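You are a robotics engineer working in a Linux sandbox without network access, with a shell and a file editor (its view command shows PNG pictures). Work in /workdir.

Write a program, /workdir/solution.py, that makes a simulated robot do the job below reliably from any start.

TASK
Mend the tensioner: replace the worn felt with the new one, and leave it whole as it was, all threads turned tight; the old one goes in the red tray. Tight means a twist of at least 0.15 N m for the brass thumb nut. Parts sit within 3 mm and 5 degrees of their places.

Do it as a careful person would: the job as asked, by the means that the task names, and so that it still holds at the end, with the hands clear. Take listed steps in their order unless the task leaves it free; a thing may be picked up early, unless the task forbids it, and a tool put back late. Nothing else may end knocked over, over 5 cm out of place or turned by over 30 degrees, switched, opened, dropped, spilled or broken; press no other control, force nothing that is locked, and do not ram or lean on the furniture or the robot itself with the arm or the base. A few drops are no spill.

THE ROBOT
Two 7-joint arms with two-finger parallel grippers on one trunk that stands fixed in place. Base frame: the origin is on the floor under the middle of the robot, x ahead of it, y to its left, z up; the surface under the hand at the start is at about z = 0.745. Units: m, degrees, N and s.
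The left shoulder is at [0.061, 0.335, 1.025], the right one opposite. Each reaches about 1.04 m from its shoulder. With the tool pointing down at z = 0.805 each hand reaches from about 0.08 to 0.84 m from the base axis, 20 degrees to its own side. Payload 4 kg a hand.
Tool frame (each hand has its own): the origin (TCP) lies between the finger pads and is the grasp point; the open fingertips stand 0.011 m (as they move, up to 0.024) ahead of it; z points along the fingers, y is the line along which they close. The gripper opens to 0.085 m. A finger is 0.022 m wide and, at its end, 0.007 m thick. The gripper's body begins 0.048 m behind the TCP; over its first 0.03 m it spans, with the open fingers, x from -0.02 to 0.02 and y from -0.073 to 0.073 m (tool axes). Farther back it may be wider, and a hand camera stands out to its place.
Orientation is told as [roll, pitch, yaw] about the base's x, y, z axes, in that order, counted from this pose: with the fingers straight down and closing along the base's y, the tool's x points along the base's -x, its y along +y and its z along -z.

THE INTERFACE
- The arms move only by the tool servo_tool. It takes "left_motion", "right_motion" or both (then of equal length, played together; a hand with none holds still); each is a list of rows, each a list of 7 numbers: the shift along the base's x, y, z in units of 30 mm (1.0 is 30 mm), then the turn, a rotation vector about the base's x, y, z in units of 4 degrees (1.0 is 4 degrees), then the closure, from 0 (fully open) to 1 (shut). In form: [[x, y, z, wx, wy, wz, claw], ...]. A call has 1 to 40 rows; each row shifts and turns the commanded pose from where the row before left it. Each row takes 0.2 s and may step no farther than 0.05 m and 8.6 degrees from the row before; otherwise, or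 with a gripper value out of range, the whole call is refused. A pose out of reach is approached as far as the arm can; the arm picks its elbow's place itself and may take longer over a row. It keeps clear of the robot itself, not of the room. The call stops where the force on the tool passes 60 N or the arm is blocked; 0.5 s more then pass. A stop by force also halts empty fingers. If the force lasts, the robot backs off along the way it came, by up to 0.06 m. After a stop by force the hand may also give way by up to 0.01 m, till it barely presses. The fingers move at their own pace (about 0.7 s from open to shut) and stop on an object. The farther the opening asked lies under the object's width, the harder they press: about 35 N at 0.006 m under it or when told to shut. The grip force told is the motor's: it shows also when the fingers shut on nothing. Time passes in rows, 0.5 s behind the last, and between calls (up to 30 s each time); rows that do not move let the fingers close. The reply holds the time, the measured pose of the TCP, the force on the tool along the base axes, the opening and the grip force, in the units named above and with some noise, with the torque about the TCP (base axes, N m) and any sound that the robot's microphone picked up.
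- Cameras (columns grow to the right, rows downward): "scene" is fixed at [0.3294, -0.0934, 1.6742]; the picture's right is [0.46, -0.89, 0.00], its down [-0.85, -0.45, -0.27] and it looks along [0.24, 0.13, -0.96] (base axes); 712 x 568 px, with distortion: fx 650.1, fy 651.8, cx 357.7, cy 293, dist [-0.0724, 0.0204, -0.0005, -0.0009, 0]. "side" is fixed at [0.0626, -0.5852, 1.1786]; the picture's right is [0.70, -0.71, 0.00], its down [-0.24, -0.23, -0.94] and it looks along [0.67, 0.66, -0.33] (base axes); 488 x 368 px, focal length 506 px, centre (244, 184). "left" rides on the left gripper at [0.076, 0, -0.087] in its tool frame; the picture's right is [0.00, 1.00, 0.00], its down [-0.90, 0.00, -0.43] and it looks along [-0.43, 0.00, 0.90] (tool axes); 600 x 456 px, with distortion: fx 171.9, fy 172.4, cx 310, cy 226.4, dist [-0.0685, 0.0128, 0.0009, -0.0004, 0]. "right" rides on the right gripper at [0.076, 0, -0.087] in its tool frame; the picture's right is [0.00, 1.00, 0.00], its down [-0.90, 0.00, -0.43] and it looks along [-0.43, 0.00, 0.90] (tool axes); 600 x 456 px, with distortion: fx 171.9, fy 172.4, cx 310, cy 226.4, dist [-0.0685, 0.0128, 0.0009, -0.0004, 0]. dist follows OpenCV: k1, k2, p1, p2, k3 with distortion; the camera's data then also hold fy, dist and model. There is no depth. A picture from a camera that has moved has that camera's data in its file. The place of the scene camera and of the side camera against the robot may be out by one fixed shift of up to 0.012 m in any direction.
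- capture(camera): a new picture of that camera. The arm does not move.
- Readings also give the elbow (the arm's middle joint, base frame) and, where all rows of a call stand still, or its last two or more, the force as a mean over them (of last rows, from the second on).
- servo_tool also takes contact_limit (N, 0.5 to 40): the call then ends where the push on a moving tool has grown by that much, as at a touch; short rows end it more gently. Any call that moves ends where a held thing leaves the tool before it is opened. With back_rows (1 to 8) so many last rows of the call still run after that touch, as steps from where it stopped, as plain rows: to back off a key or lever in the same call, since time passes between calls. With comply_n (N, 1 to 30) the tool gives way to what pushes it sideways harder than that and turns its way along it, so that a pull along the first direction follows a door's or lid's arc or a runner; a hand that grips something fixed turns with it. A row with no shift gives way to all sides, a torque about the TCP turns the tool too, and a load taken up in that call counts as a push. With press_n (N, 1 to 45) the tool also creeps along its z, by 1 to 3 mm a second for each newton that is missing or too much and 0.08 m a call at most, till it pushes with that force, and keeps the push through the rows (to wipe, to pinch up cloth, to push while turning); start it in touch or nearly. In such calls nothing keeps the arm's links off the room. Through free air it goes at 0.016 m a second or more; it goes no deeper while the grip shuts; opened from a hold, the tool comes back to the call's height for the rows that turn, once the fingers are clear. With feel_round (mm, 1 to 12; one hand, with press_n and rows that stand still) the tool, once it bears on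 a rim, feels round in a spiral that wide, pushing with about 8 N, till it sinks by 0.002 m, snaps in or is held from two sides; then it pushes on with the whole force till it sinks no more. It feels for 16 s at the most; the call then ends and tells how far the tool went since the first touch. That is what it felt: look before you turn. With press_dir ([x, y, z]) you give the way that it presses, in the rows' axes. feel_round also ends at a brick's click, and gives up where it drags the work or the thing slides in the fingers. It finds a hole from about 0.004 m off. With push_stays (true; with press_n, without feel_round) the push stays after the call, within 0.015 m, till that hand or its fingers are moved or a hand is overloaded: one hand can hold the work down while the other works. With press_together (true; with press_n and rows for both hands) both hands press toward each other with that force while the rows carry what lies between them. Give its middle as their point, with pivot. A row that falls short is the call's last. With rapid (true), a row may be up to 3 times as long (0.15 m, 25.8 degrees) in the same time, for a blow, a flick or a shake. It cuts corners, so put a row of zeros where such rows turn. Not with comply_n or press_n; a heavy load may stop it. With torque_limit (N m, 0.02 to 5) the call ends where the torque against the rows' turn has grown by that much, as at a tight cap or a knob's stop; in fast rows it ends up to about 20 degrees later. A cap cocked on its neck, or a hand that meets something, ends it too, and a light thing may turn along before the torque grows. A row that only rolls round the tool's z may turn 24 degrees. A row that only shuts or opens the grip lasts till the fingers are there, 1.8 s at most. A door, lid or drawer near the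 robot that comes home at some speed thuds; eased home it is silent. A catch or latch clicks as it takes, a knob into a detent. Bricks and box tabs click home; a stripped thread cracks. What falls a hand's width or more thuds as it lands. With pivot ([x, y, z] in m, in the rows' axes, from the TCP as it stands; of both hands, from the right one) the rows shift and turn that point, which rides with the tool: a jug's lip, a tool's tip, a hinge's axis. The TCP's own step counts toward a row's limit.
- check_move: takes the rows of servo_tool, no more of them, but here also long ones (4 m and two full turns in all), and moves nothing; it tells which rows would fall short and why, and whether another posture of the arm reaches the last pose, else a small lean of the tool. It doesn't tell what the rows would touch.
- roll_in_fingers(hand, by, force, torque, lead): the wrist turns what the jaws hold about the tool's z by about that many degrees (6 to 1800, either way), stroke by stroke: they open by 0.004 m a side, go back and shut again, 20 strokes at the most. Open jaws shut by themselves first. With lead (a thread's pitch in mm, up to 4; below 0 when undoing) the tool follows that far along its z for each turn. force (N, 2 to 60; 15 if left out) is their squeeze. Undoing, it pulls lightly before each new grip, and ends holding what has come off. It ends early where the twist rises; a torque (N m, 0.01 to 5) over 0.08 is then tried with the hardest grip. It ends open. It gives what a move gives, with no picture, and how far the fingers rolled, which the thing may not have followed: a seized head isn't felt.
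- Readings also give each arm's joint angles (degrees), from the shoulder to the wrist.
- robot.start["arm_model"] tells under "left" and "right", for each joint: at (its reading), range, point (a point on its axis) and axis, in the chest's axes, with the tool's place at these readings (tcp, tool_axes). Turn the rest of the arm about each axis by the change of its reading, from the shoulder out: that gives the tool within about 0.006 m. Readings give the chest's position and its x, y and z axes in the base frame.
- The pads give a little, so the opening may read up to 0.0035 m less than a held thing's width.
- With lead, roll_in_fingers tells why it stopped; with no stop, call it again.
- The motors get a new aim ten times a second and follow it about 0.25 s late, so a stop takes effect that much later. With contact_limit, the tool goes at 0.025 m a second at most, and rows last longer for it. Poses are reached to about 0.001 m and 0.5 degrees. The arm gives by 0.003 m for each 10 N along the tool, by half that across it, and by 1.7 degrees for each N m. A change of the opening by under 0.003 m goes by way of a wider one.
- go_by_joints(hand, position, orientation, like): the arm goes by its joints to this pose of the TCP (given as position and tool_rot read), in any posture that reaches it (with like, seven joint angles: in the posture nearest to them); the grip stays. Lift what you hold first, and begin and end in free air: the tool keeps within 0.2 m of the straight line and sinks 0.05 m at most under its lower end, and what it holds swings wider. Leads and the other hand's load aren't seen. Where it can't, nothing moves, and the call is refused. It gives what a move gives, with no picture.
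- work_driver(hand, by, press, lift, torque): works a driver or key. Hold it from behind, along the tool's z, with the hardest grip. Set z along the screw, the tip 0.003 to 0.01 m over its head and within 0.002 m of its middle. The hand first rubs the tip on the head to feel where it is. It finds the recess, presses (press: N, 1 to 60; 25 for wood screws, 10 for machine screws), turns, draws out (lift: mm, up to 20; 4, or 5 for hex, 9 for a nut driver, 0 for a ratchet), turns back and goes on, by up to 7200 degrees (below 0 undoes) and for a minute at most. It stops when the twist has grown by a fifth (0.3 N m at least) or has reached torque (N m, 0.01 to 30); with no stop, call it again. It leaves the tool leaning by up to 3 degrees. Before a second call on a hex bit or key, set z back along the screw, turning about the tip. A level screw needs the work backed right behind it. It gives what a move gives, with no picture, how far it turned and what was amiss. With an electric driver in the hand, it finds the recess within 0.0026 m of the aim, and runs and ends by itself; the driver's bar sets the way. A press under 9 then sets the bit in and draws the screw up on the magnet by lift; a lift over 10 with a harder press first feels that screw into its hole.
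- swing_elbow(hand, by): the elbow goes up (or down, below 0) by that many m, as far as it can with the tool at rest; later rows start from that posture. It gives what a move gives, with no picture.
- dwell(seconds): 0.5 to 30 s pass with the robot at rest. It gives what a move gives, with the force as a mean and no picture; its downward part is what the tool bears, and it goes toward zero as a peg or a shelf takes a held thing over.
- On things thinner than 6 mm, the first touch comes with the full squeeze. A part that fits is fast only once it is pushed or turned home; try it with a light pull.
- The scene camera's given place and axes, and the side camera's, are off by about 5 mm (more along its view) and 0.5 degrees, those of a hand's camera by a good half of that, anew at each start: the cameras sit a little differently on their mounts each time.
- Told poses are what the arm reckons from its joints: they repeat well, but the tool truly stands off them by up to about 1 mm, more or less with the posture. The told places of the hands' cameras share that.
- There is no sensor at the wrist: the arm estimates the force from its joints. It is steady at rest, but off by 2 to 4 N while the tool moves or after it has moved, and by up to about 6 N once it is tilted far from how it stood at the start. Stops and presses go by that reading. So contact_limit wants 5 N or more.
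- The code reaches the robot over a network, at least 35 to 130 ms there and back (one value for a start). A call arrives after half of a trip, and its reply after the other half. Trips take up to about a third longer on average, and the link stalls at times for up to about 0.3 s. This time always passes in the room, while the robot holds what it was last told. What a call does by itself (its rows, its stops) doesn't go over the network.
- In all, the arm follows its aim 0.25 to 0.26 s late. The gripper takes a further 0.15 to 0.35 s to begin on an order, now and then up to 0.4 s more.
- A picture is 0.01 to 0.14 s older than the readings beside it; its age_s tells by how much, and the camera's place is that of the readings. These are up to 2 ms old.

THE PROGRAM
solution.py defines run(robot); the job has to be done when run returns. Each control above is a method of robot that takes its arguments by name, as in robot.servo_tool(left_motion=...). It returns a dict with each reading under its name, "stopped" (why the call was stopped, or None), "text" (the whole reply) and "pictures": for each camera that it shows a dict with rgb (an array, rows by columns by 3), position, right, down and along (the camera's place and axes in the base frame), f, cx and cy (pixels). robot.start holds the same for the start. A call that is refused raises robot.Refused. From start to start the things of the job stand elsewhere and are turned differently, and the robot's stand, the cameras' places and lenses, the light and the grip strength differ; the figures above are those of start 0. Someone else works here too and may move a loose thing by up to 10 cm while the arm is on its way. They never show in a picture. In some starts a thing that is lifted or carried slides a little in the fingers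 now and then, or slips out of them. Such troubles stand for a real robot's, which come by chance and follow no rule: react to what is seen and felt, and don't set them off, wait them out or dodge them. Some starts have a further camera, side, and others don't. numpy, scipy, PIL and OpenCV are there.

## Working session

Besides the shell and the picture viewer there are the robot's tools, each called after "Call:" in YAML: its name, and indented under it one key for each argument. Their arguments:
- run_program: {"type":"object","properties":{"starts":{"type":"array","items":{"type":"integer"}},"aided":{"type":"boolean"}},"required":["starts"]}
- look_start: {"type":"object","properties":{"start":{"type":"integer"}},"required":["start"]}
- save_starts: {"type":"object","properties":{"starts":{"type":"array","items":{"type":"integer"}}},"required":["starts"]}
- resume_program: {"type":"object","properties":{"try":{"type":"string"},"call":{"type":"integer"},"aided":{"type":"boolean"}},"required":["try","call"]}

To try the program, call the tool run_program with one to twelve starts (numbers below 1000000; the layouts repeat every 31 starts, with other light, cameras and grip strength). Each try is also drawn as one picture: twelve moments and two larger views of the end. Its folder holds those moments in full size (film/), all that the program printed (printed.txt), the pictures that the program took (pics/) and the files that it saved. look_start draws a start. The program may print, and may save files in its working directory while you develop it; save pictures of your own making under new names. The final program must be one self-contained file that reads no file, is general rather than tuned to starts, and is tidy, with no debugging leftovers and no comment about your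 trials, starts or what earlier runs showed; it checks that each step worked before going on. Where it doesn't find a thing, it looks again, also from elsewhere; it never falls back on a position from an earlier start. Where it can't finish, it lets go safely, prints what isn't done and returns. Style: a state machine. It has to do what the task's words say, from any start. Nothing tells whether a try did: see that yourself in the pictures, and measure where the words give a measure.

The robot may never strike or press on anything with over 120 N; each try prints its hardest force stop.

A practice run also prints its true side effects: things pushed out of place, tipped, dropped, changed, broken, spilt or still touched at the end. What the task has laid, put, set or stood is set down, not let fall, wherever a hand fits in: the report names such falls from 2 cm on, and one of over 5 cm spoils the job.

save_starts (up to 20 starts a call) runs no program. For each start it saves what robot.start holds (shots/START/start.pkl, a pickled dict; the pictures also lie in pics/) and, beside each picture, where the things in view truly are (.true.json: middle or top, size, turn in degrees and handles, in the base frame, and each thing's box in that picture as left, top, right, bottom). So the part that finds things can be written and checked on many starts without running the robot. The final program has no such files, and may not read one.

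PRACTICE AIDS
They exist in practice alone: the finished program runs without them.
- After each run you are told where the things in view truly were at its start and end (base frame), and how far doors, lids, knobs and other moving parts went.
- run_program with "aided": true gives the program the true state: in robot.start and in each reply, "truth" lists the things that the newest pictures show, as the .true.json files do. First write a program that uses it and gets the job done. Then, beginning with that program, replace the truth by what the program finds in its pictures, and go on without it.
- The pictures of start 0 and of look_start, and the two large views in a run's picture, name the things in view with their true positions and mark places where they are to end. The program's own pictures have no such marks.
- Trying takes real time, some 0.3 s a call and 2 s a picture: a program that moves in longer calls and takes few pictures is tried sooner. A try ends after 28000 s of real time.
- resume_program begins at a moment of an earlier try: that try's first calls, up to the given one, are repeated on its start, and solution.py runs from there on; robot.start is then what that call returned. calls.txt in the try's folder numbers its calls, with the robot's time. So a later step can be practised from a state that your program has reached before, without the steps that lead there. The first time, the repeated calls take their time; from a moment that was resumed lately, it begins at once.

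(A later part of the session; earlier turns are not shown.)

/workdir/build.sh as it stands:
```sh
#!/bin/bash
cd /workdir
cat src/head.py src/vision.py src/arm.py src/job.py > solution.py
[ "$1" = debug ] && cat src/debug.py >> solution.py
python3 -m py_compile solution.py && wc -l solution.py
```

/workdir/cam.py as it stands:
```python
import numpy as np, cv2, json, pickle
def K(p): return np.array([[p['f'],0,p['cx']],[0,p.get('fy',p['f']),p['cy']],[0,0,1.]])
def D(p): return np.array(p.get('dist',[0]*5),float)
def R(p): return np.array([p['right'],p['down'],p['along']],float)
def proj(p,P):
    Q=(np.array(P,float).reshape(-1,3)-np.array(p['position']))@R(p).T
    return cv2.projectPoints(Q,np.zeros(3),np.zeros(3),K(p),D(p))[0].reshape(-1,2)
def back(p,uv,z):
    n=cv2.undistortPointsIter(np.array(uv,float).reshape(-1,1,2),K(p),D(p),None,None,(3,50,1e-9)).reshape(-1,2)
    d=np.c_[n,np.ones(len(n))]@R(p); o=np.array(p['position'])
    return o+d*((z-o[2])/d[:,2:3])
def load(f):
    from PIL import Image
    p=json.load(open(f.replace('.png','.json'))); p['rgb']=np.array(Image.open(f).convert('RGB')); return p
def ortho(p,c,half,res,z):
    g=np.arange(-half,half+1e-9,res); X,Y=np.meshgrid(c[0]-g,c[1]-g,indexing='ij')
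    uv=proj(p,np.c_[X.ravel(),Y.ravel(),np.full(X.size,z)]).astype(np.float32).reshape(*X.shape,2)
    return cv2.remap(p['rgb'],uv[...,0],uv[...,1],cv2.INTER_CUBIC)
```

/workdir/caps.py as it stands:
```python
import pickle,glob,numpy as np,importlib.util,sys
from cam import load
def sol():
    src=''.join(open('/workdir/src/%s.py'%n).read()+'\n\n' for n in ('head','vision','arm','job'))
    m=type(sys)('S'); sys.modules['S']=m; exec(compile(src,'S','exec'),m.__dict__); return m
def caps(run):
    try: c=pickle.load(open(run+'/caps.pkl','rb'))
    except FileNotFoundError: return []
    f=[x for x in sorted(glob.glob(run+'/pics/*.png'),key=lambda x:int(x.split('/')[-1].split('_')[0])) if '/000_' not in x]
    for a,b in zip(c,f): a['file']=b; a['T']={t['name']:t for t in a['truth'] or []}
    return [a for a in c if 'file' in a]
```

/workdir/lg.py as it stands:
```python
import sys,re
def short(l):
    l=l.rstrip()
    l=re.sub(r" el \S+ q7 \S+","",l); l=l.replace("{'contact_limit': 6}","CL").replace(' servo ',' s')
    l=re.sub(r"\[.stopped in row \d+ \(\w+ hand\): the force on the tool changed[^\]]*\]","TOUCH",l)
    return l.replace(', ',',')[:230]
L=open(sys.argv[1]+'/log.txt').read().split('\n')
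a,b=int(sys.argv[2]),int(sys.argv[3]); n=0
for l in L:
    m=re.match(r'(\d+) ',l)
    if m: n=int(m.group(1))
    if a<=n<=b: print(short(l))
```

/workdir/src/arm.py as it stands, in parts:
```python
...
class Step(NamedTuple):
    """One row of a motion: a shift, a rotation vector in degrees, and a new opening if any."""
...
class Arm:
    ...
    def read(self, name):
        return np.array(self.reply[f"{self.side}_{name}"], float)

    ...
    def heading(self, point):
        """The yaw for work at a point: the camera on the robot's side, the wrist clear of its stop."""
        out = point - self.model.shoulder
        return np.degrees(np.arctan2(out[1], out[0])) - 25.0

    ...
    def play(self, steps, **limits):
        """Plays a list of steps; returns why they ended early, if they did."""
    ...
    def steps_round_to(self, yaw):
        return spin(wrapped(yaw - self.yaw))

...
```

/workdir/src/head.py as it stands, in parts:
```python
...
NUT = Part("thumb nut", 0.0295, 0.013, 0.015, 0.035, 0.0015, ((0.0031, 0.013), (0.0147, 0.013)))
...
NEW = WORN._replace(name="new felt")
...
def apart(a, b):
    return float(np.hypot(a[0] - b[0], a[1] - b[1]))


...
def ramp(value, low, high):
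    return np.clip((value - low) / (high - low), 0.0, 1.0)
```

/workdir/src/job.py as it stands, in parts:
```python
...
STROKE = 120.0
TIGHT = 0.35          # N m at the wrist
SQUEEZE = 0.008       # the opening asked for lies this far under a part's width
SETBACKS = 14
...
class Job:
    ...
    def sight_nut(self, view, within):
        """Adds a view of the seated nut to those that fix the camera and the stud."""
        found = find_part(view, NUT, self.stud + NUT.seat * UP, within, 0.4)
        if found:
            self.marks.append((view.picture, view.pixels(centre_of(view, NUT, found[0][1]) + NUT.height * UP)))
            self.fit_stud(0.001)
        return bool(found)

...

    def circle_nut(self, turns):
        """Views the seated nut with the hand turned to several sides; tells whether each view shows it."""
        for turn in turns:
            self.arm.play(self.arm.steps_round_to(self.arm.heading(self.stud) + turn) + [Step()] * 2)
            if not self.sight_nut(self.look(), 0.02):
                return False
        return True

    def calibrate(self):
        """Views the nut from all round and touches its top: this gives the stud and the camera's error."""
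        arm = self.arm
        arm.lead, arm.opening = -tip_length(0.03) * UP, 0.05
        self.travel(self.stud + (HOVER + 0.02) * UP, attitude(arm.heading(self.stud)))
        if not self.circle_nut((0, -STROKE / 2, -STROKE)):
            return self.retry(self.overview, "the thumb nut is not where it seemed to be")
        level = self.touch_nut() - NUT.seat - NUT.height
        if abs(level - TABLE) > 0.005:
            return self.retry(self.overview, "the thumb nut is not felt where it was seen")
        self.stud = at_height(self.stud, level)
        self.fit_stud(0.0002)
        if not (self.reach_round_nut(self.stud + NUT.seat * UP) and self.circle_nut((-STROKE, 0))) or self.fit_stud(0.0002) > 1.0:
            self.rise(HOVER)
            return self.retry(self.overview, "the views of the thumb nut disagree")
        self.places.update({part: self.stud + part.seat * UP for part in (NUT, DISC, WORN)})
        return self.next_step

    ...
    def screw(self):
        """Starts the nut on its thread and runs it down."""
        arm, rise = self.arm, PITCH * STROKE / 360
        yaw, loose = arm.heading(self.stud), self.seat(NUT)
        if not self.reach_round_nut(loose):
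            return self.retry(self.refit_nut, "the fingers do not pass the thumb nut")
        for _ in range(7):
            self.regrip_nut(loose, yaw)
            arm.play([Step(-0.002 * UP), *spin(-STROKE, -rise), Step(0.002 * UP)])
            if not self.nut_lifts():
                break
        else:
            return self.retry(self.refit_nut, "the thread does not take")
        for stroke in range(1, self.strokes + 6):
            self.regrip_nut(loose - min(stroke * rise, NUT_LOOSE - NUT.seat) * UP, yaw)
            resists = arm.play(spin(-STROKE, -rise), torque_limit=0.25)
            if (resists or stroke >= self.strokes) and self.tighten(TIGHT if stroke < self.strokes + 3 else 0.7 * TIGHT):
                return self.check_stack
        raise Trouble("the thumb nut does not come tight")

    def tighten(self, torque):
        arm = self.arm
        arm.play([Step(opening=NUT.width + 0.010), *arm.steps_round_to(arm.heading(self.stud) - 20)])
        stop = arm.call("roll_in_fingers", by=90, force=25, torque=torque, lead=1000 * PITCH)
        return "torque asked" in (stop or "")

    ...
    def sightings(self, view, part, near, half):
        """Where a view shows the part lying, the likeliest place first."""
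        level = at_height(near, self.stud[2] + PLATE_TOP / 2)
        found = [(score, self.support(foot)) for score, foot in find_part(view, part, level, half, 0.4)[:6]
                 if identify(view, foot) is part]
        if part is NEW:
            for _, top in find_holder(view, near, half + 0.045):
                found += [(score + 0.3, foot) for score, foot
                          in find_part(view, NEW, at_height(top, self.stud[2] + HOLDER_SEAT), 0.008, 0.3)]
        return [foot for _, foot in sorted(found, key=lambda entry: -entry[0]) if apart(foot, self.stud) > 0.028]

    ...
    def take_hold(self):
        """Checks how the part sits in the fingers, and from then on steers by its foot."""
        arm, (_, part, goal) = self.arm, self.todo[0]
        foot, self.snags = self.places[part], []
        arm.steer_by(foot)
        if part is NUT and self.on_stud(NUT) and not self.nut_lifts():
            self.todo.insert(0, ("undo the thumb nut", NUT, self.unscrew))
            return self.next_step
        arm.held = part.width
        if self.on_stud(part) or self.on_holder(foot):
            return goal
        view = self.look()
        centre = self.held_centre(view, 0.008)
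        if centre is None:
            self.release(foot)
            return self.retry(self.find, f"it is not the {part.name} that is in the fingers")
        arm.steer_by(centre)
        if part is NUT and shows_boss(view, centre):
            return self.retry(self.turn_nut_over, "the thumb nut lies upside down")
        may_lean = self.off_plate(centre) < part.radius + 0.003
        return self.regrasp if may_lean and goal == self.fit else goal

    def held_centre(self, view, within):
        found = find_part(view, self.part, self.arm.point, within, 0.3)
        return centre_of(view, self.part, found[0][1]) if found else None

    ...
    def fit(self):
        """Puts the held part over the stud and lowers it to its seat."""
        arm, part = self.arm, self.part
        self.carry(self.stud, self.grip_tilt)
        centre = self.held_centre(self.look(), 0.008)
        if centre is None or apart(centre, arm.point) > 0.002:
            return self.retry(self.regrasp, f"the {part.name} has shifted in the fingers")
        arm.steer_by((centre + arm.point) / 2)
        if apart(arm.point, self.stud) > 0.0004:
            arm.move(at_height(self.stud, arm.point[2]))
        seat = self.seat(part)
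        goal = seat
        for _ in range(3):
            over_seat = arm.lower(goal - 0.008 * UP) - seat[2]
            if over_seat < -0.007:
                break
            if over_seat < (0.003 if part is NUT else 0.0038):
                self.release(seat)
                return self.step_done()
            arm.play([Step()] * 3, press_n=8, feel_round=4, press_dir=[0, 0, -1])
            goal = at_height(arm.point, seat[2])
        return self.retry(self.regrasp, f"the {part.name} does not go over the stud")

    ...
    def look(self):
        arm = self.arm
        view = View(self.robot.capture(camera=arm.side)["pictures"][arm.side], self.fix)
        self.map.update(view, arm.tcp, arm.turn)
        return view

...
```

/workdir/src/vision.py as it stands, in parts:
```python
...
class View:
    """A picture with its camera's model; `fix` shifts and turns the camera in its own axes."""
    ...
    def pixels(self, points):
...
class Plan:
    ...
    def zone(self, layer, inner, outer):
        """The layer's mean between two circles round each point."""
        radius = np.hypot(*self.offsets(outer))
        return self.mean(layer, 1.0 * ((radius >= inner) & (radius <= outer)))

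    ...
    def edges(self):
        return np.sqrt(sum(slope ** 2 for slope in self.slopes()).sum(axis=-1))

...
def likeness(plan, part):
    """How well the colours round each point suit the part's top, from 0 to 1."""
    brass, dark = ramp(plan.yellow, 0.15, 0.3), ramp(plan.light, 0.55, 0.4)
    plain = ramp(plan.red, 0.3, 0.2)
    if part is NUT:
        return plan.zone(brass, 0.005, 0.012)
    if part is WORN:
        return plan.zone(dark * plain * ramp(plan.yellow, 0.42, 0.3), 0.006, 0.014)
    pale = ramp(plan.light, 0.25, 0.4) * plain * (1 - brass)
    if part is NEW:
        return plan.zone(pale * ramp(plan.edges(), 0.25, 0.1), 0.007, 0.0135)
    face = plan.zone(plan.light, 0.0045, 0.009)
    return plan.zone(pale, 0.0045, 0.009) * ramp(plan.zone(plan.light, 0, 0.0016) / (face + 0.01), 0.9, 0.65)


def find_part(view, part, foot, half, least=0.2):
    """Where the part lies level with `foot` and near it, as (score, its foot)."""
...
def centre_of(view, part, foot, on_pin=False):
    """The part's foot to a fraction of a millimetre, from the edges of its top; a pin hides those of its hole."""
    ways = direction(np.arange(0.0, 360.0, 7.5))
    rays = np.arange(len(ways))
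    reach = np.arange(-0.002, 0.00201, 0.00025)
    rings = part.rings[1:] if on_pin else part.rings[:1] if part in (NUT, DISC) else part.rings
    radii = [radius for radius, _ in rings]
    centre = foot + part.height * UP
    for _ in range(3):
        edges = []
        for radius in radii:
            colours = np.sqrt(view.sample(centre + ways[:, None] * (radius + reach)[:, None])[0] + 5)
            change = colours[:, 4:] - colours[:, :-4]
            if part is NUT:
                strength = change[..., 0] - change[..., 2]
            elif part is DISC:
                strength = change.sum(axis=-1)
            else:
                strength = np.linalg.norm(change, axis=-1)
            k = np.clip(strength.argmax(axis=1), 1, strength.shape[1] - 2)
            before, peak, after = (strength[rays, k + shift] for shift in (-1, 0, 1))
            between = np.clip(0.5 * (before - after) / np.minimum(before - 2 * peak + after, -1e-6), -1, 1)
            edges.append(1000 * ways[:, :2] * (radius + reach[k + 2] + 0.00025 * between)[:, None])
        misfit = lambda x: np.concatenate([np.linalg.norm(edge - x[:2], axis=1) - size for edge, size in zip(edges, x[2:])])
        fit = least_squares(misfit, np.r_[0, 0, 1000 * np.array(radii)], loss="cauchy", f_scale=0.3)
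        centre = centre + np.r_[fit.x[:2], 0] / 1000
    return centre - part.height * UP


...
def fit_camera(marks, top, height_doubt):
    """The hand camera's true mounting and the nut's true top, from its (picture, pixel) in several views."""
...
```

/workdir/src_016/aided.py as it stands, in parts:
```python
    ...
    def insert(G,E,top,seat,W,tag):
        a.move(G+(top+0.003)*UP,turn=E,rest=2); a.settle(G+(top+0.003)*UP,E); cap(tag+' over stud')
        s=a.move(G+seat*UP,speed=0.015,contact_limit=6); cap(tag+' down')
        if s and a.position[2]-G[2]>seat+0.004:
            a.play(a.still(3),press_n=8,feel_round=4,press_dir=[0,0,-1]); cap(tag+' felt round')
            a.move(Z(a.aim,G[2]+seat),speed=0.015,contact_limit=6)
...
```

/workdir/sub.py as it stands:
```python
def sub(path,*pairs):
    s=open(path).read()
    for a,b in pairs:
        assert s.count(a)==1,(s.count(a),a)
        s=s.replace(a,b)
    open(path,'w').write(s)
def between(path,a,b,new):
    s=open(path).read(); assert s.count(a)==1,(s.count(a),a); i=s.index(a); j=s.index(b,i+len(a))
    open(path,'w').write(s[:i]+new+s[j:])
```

```bash
cd /workdir; python3 - <<'E'
from caps import *
import cv2
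S=sol(); tiles=[]
N={S.NUT:'brass thumb nut',S.DISC:'sprung pressure disc',S.WORN:'worn felt',S.NEW:'new felt'}
for f in ['019_start23/pics/148_left.png','019_start23/pics/152_left.png','019_start23/pics/126_left.png','017_start20/pics/154_left.png','017_start20/pics/144_left.png','019_start37/pics/153_right.png','019_start59/pics/329_right.png','019_start23/pics/184_left.png']:
    a=[a for a in caps('runs/'+f.split('/')[0]) if a['file'].endswith(f)][0]
    p=[q for q in N if q.name==a['part']][0]; t=a['T'][N[p]]; foot=np.array(t['centre'])-p.height/2*S.UP
    v=S.View(load(a['file']),a['fix'])
    print(f,a['state'],p.name,t['centre'],[round(float(max([0]+[s for s,_ in S.find_part(v,q,foot,0.014)])),2) for q in N])
    u=v.pixels(np.array(t['centre'])).astype(int)
    tiles.append(cv2.resize(v.rgb[u[1]-45:u[1]+45,u[0]-45:u[0]+45,::-1],None,fx=3.3,fy=3.3,interpolation=cv2.INTER_CUBIC))
cv2.imwrite('v/a.png',np.vstack([np.hstack(tiles[:4]),np.hstack(tiles[4:])]))
E
```

```text
019_start23/pics/148_left.png find pressure disc [0.614, 0.152, 0.753] [0.0, 0.82, 0.39, 0.47]
019_start23/pics/152_left.png take_hold pressure disc [0.614, 0.151, 0.753] [0.0, 0.35, 0.32, 0.0]
019_start23/pics/126_left.png slipped pressure disc [0.67, 0.11, 0.772] [0.0, 0.5, 0.0, 0.34]
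017_start20/pics/154_left.png check_tray worn felt [0.62, -0.118, 0.752] [0.0, 0.36, 0.86, 0.59]
017_start20/pics/144_left.png take_hold worn felt [0.662, 0.073, 0.753] [0.0, 0.0, 0.63, 0.0]
019_start37/pics/153_right.png fit new felt [0.693, -0.256, 0.802] [0.0, 0.0, 0.0, 0.41]
019_start59/pics/329_right.png fit new felt [0.692, -0.253, 0.801] [0.0, 0.0, 0.0, 0.43]
019_start23/pics/184_left.png fit new felt [0.67, 0.109, 0.802] [0.0, 0.0, 0.0, 0.44]
```

View /workdir/v/a.png

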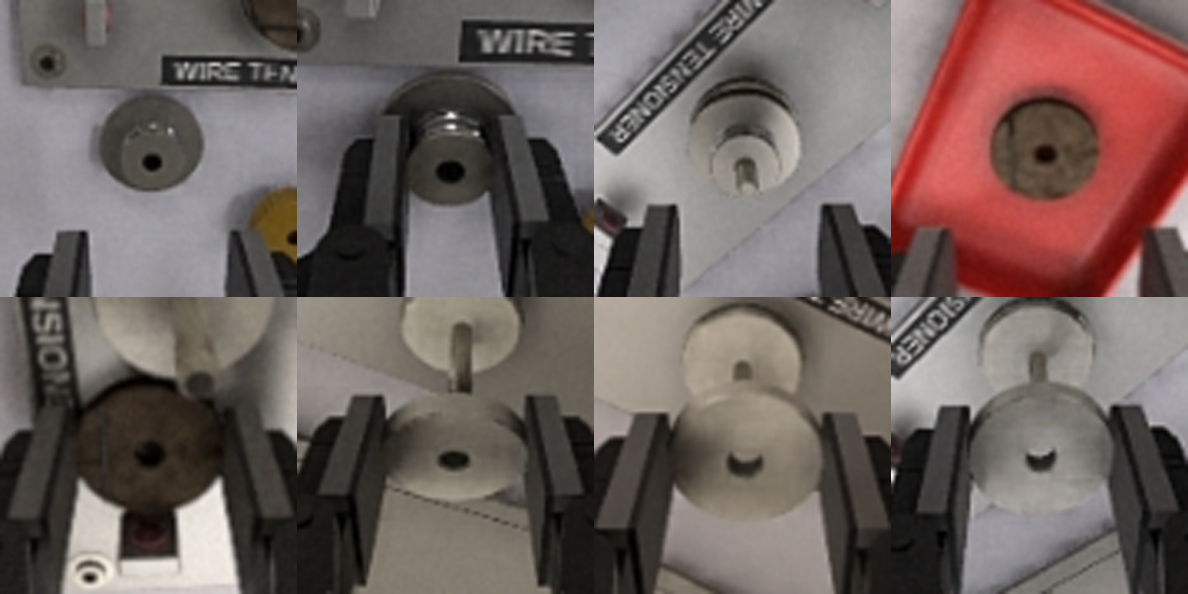

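```bash
cd /workdir; python3 - <<'E'
from sub import *
sub('src/vision.py',
("""        return plan.zone(brass, 0.005, 0.012)
""","""        glaring = ramp(plan.yellow, 0.04, 0.1) * ramp(plan.light, 1.05, 1.2)
        return plan.zone(np.maximum(brass, glaring), 0.005, 0.012)
"""),
("""    pale = ramp(plan.light, 0.25, 0.4) * plain * (1 - brass)
    if part is NEW:
        return plan.zone(pale * ramp(plan.edges(), 0.25, 0.1), 0.007, 0.0135)
""","""    if part is NEW:
        pale = ramp(plan.light, 0.3, 0.45) * plain * (1 - brass)
        return plan.zone(pale * ramp(plan.edges(), 0.25, 0.1), 0.007, 0.0135)
    steel = ramp(plan.light, 0.15, 0.3) * plain * (1 - brass)
"""),
("return plan.zone(pale, 0.0045, 0.009) *","return plan.zone(steel, 0.0045, 0.009) *"),
("change[..., 0] - change[..., 2]","change[..., 0] - 0.7 * change[..., 2]"),
)
J='src/job.py'
between(J,"    def circle_nut(self, turns):","    def calibrate(self):",'''    def circle_nut(self, turns):
        """Views the seated nut with the hand turned to several sides; tells how many views show it."""
        count = 0
        for turn in turns:
            self.arm.play(self.arm.steps_round_to(self.arm.heading(self.stud) + turn) + [Step()] * 2)
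            count += self.sight_nut(self.look(), 0.02)
        return count

''')
sub(J,("if not self.circle_nut((0, -STROKE / 2, -STROKE)):","if self.circle_nut((0, -STROKE / 2, -STROKE)) < 2:"),
("self.arm.point, within, 0.3)","self.arm.point, 0.008, 0.22)"),
("def held_centre(self, view, within):","def held_centre(self, view):"),
("self.held_centre(view, 0.008)","self.held_centre(view)"),
("self.held_centre(self.look(), 0.008)","self.held_centre(self.look())"),
)
E
python3 v/t6.py; cat > v/t7.py <<'E'
import sys; sys.path.insert(0,'/workdir')
import glob,numpy as np
from caps import *
S=sol(); out=[]
for r in sorted(glob.glob('runs/01[69]_*')):
    C=caps(r); k=[i for i,a in enumerate(C) if a['state']=='park'][0]; fin=C[k]
    marks=[]
    for a in C[k-6:k]:
        p=load(a['file']); v=S.View(p,fin['fix']); f=S.find_part(v,S.NUT,fin['stud']+S.NUT.seat*S.UP,0.02,0.4)
        marks.append((p,v.pixels(S.centre_of(v,S.NUT,f[0][1])+S.NUT.height*S.UP)))
    fix,top,miss=S.fit_camera(marks,fin['stud']+0.048*S.UP,0.0002)
    out.append((miss,1000*S.apart(top,fin['stud'])))
print(np.percentile(out,[50,90,100],axis=0).round(2))
E
python3 v/t7.py; sed -i 's/change\[..., 0\] - 0.7 \* change/change[..., 0] - 1.0 * change/' src/vision.py; python3 v/t7.py; sed -i 's/change\[..., 0\] - 1.0 \* change/change[..., 0] - 0.7 * change/' src/vision.py
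```

```text
('new felt', 'new felt') 125 [0.4  0.45 0.56 0.81 0.89 0.93] ['019_start37/pics/153_right.png', '019_start59/pics/329_right.png', '019_start23/pics/184_left.png']
('new felt', 'pressure disc') 125 [0.07 0.08 0.11 0.25 0.43 0.45] ['016_start7/pics/269_left.png']
('new felt', 'thumb nut') 125 [0. 0. 0. 0. 0. 0.] ['019_start76/pics/157_left.png']
('new felt', 'worn felt') 125 [0.   0.   0.   0.02 0.11 0.17] ['015_start5/pics/154_left.png']
('pressure disc', 'new felt') 134 [0.   0.   0.   0.21 0.4  0.43] ['016_start25/pics/164_left.png']
('pressure disc', 'pressure disc') 134 [0.5  0.55 0.59 0.65 0.7  0.82] ['019_start23/pics/126_left.png', '019_start23/pics/135_left.png', '015_start10/pics/161_left.png']
('pressure disc', 'thumb nut') 134 [0. 0. 0. 0. 0. 0.] ['019_start76/pics/171_left.png']
('pressure disc', 'worn felt') 134 [0.05 0.06 0.08 0.24 0.32 0.39] ['019_start23/pics/148_left.png']
('thumb nut', 'new felt') 315 [0.   0.   0.   0.   0.11 0.43] ['019_start59/pics/173_right.png']
('thumb nut', 'pressure disc') 315 [0.   0.   0.   0.   0.08 0.13] ['019_start59/pics/173_right.png']
('thumb nut', 'thumb nut') 315 [0.   0.64 0.8  0.89 0.95 0.97] ['016_start11/pics/009_left.png', '016_start11/pics/011_left.png', '019_start23/pics/009_left.png']
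('thumb nut', 'worn felt') 315 [0.   0.   0.   0.   0.16 0.23] ['016_start17/pics/025_left.png']
('worn felt', 'new felt') 43 [0.   0.06 0.09 0.17 0.27 0.33] ['017_start20/pics/154_left.png']
('worn felt', 'pressure disc') 43 [0.14 0.27 0.41 0.45 0.48 0.52] ['016_start25/pics/147_left.png']
('worn felt', 'thumb nut') 43 [0.   0.   0.   0.   0.03 0.04] ['016_start16/pics/147_left.png']
('worn felt', 'worn felt') 43 [0.63 0.66 0.86 0.89 0.91 0.93] ['017_start20/pics/144_left.png', '017_start20/pics/139_left.png', '017_start18/pics/144_left.png']
thumb nut light,yellow [[0.29, 0.31, 0.74, 1.24, 1.33], [0.21, 0.23, 0.47, 0.56, 0.58]]
worn felt light,yellow [[0.24, 0.26, 0.33, 0.36, 0.36], [0.08, 0.08, 0.11, 0.12, 0.12]]
new felt light,yellow [[0.59, 0.62, 0.97, 1.09, 1.1], [0.02, 0.03, 0.04, 0.05, 0.06]]
pressure disc light,yellow [[0.35, 0.44, 0.92, 1.4, 1.6], [-0.03, -0.01, 0.04, 0.07, 0.08]]
[[0.2  0.03]
 [0.27 0.07]
 [0.29 0.11]]
[[0.19 0.01]
 [0.27 0.01]
 [0.33 0.02]]
```

```bash
cd /workdir; for r in 019_start27 019_start24; do n=$(grep " roll_" runs/$r/log.txt | head -1 | cut -d' ' -f1); python3 lg.py runs/$r $((n-5)) $((n+1)) | cut -c1-260; grep " roll_" runs/$r/log.txt | grep -o "\['.*" | cut -c1-420; done; for r in runs/019_*; do echo -n "$(grep -c ' roll_' $r/log.txt) "; done
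```

```text
169 331.3 s1  p [0.7203,0.0604,0.8108] r [-0.2,0.3,-167.6] F [-2.7,0.0,0.8] g 0.0289 34.6
  -> nut_lifts 0.0 point [0.7204,0.0605,0.7855]
170 334.8 s7  p [0.7201,0.0605,0.81] r [-0.1,0.0,-47.7] F [-0.5,-0.1,-0.4] g 0.0393 0.1
171 337.1 s2  p [0.7204,0.0609,0.8104] r [0.0,0.0,-47.8] F [-0.3,-0.1,-0.7] g 0.0289 35.3  nut [0.72,0.06,0.792] t0 y-93
172 340.3 s5 {'torque_limit': 0.25} p [0.7201,0.0606,0.81] r [-0.1,0.2,-145.7] F [-0.9,-0.3,-0.8] g 0.0289 35.0 ['stopped in row 5 (left hand): the torque grew by the amount asked; the commanded pose is now the measured one'] nut 
173 343.1 s5  p [0.7203,0.0603,0.8099] r [-0.1,0.0,-67.7] F [-1.1,0.3,0.0] g 0.0393 0.1
174 350.6 roll_ 0 {'by': 90,'force': 25,'torque': 0.35,'lead': 1.0} p [0.7199,0.0606,0.8097] r [-0.2,-0.1,-157.5] F [-1.0,0.7,-0.9] g 0.0447 0.0 ['fingers rolled: 90.0','strokes: 2'] nut [0.72,0.06,0.792] t0 y80
175 353.7 s7  p [0.7193,0.0607,0.8094] r [-0.1,-0.2,-47.7] F [-0.3,0.5,0.0] g 0.04 0.1
['fingers rolled: 90.0', 'strokes: 2'] nut [0.72, 0.06, 0.792] t0 y80
['fingers rolled: 90.0', 'strokes: 2'] nut [0.72, 0.06, 0.788] t0 y-123
['fingers rolled: 2.0', 'strokes: 2', 'stopped: the twist at the wrist rose to the torque asked for'] nut [0.72, 0.06, 0.786] t0 y-3
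226 401.1 s5 {'torque_limit': 0.25} p [0.6201,0.1601,0.8069] r [-0.1,0.2,-162.7] F [-3.9,-0.1,0.9] g 0.0288 18.9  nut [0.62,0.16,0.786] t0 y-117
227 404.7 s7  p [0.6205,0.1595,0.8067] r [-0.1,0.0,-42.3] F [0.1,-1.2,0.6] g 0.0397 0.1  nut [0.62,0.16,0.786] t0 y-118
228 406.6 s2  p [0.6205,0.1595,0.8068] r [-0.2,0.0,-42.4] F [-0.7,-3.5,3.2] g 0.0288 18.8
229 407.6 s5 {'torque_limit': 0.25} p [0.6196,0.1606,0.8064] r [-0.1,0.3,-59.0] F [-1.3,-0.6,0.9] g 0.0292 19.0 ['stopped in row 2 (left hand): the torque grew by the amount asked; the commanded pose is now the measured one'] nut 
230 408.9 s2  p [0.6205,0.1597,0.8062] r [-0.1,0.4,-61.9] F [0.2,-1.4,-0.1] g 0.0397 0.1
231 426.0 roll_ 0 {'by': 90,'force': 25,'torque': 0.35,'lead': 1.0} p [0.6202,0.16,0.8062] r [0.0,0.0,-156.4] F [0.5,-0.8,0.0] g 0.0443 0.1 ['fingers rolled: 90.0','strokes: 3'] nut [0.62,0.16,0.786] t0 y-142
232 428.9 s7  p [0.62,0.1597,0.8062] r [0.0,0.1,-42.4] F [0.0,-0.2,0.7] g 0.0397 0.1
['fingers rolled: 90.0', 'strokes: 3'] nut [0.62, 0.16, 0.786] t0 y-142
['fingers rolled: 2.0', 'strokes: 2', 'stopped: the twist at the wrist rose to the torque asked for']
1 2 3 1 1 1 1 1 3 4 2 1 
```

```bash
cd /workdir; for r in runs/01[5679]_*; do python3 - $r <<'E'
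import sys,re
L=open(sys.argv[1]+'/log.txt').read().split('\n')
y=None; out=[]; st=''; first=None; g=None; ys=[]; un=[]
for l in L:
    if l.startswith('=='): st=l.split()[1]
    m=re.search(r'nut \[[^\]]*\] t\d+ y(-?\d+)',l)
    if m:
        n=int(m.group(1))
        if first is None: first=n
        if y is not None and st in('screw','unscrew'):
            d=(n-y+180)%360-180; (ys if st=='screw' else un).append(d)
        y=n
    if st=='screw' and ('torque grew' in l or ' roll_' in l): out.append(('R' if ' roll_' in l else 's')+str(y)+('!' if 'torque asked' in l else ''))
    m=re.search(r' g 0.02\d+ (\S+)',l)
    if m and st=='screw': g=m.group(1)
print(sys.argv[1][5:],'init',first,'grip',g,'un',sum(un),'scr',sum(ys),' '.join(out[-6:]))
E
done
```

```text
015_start0 init -90 grip 34.2 un 2272 scr -2192 s-10 R-10!
015_start10 init -90 grip 43.8 un 2274 scr -2188 s4 R-4!
015_start12 init -90 grip 29.6 un 2164 scr -2191 s-115 R-117!
015_start13 init -90 grip 40.1 un 2278 scr -2188 s6 R-1!
015_start15 init -90 grip 23.6 un 2272 scr -2190 s70 R1 s-7 R-8 s-8 R-8!
015_start2 init -90 grip 27.4 un 2277 scr -2188 s-141 R129 s164 R73 s4 R0!
015_start28 init -135 grip 24.9 un 2167 scr -2192 s-157 R-158 s-158 R-159!
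015_start3 init -90 grip 38.2 un 2278 scr -2192 s8 R-4!
015_start4 init -90 grip 27.2 un 2163 scr -2190 s47 R-44 s-112 R-117!
015_start5 init -90 grip None un 2280 scr 0 
015_start8 init -90 grip 20.5 un 2272 scr -2189 s-3 R-6 s-6 R-7 s-7 R-7!
015_start9 init -90 grip 33.0 un 2161 scr -2192 s-121 R-121!
016_start11 init -90 grip 35.5 un 2164 scr -2191 s-117 R-117!
016_start16 init -90 grip 24.9 un 2278 scr -2189 s4 R-1!
016_start17 init -90 grip 37.2 un 2166 scr -2189 s-65 R-155 s-116 R-123!
016_start18 init -90 grip None un 2166 scr 0 
016_start19 init -90 grip 17.8 un 2278 scr -2188 s1 R0 s0 R0 s0 R0!
016_start20 init -90 grip 38.1 un 2160 scr -2190 s-105 R-120!
016_start21 init -90 grip 34.3 un 2161 scr -2193 s-120 R-123!
016_start22 init -90 grip 35.0 un 2165 scr -2187 s-51 R-66!
016_start25 init -90 grip 27.5 un 2278 scr -2191 s27 R-3!
016_start26 init -90 grip 19.1 un 2272 scr -2188 s-3 R-6!
016_start5 init -90 grip 29.1 un 2279 scr -2188 s11 R1!
016_start7 init -90 grip None un 2274 scr 0 
017_start18 init -90 grip 20.6 un 2165 scr -2187 s-109 R-112!
017_start20 init -90 grip 38.2 un 2161 scr -2186 s-111 R-116!
017_start7 init -90 grip 18.7 un 2274 scr -2187 s5 R-4!
019_start23 init -90 grip 30.5 un 2160 scr -2190 s-117 R-120!
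019_start24 init -90 grip 20.9 un 2162 scr -2187 s-135 R-142 s-142 R-142!
019_start27 init -90 grip 35.3 un 2277 scr -2191 s170 R80 s-33 R-123 s1 R-3!
019_start29 init -90 grip 26.8 un 2277 scr -2187 s5 R1!
019_start30 init -90 grip 41.6 un 2277 scr -2187 s5 R0!
019_start32 init -90 grip 22.3 un 2279 scr -2189 s-1 R-2!
019_start37 init -135 grip 26.2 un 2169 scr -2190 s-152 R-154!
019_start45 init -90 grip 38.9 un 2279 scr -2188 s2 R0!
019_start50 init -90 grip 36.7 un 2278 scr -2189 s-3 R-93 s32 R-58 s-3 R-4!
019_start59 init -135 grip 28.3 un 2171 scr -2193 s-152 R-154 s-154 R-155 s-155 R-155!
019_start64 init -90 grip 32.8 un 2278 scr -2190 s167 R77 s-1 R-2!
019_start76 init -90 grip 35.4 un 2278 scr -2193 s-4 R-6!
```

```bash
cd /workdir; python3 - <<'E'
from sub import *
J='src/job.py'
sub(J,("TIGHT = 0.35          # N m at the wrist\n","TIGHT = (0.35, 0.22)  # N m at the wrist: the twist tried first, and the least that will do if the fingers skid\n"),
("self.tighten(TIGHT if stroke < self.strokes + 3 else 0.7 * TIGHT):","self.tighten(np.interp(stroke - self.strokes, (1, 4), TIGHT)):"),
("torque=torque,","torque=float(torque),"),
("range(1, self.strokes + 6)","range(1, self.strokes + 7)"))
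E
./build.sh debug
```

```text
1224 solution.py
```

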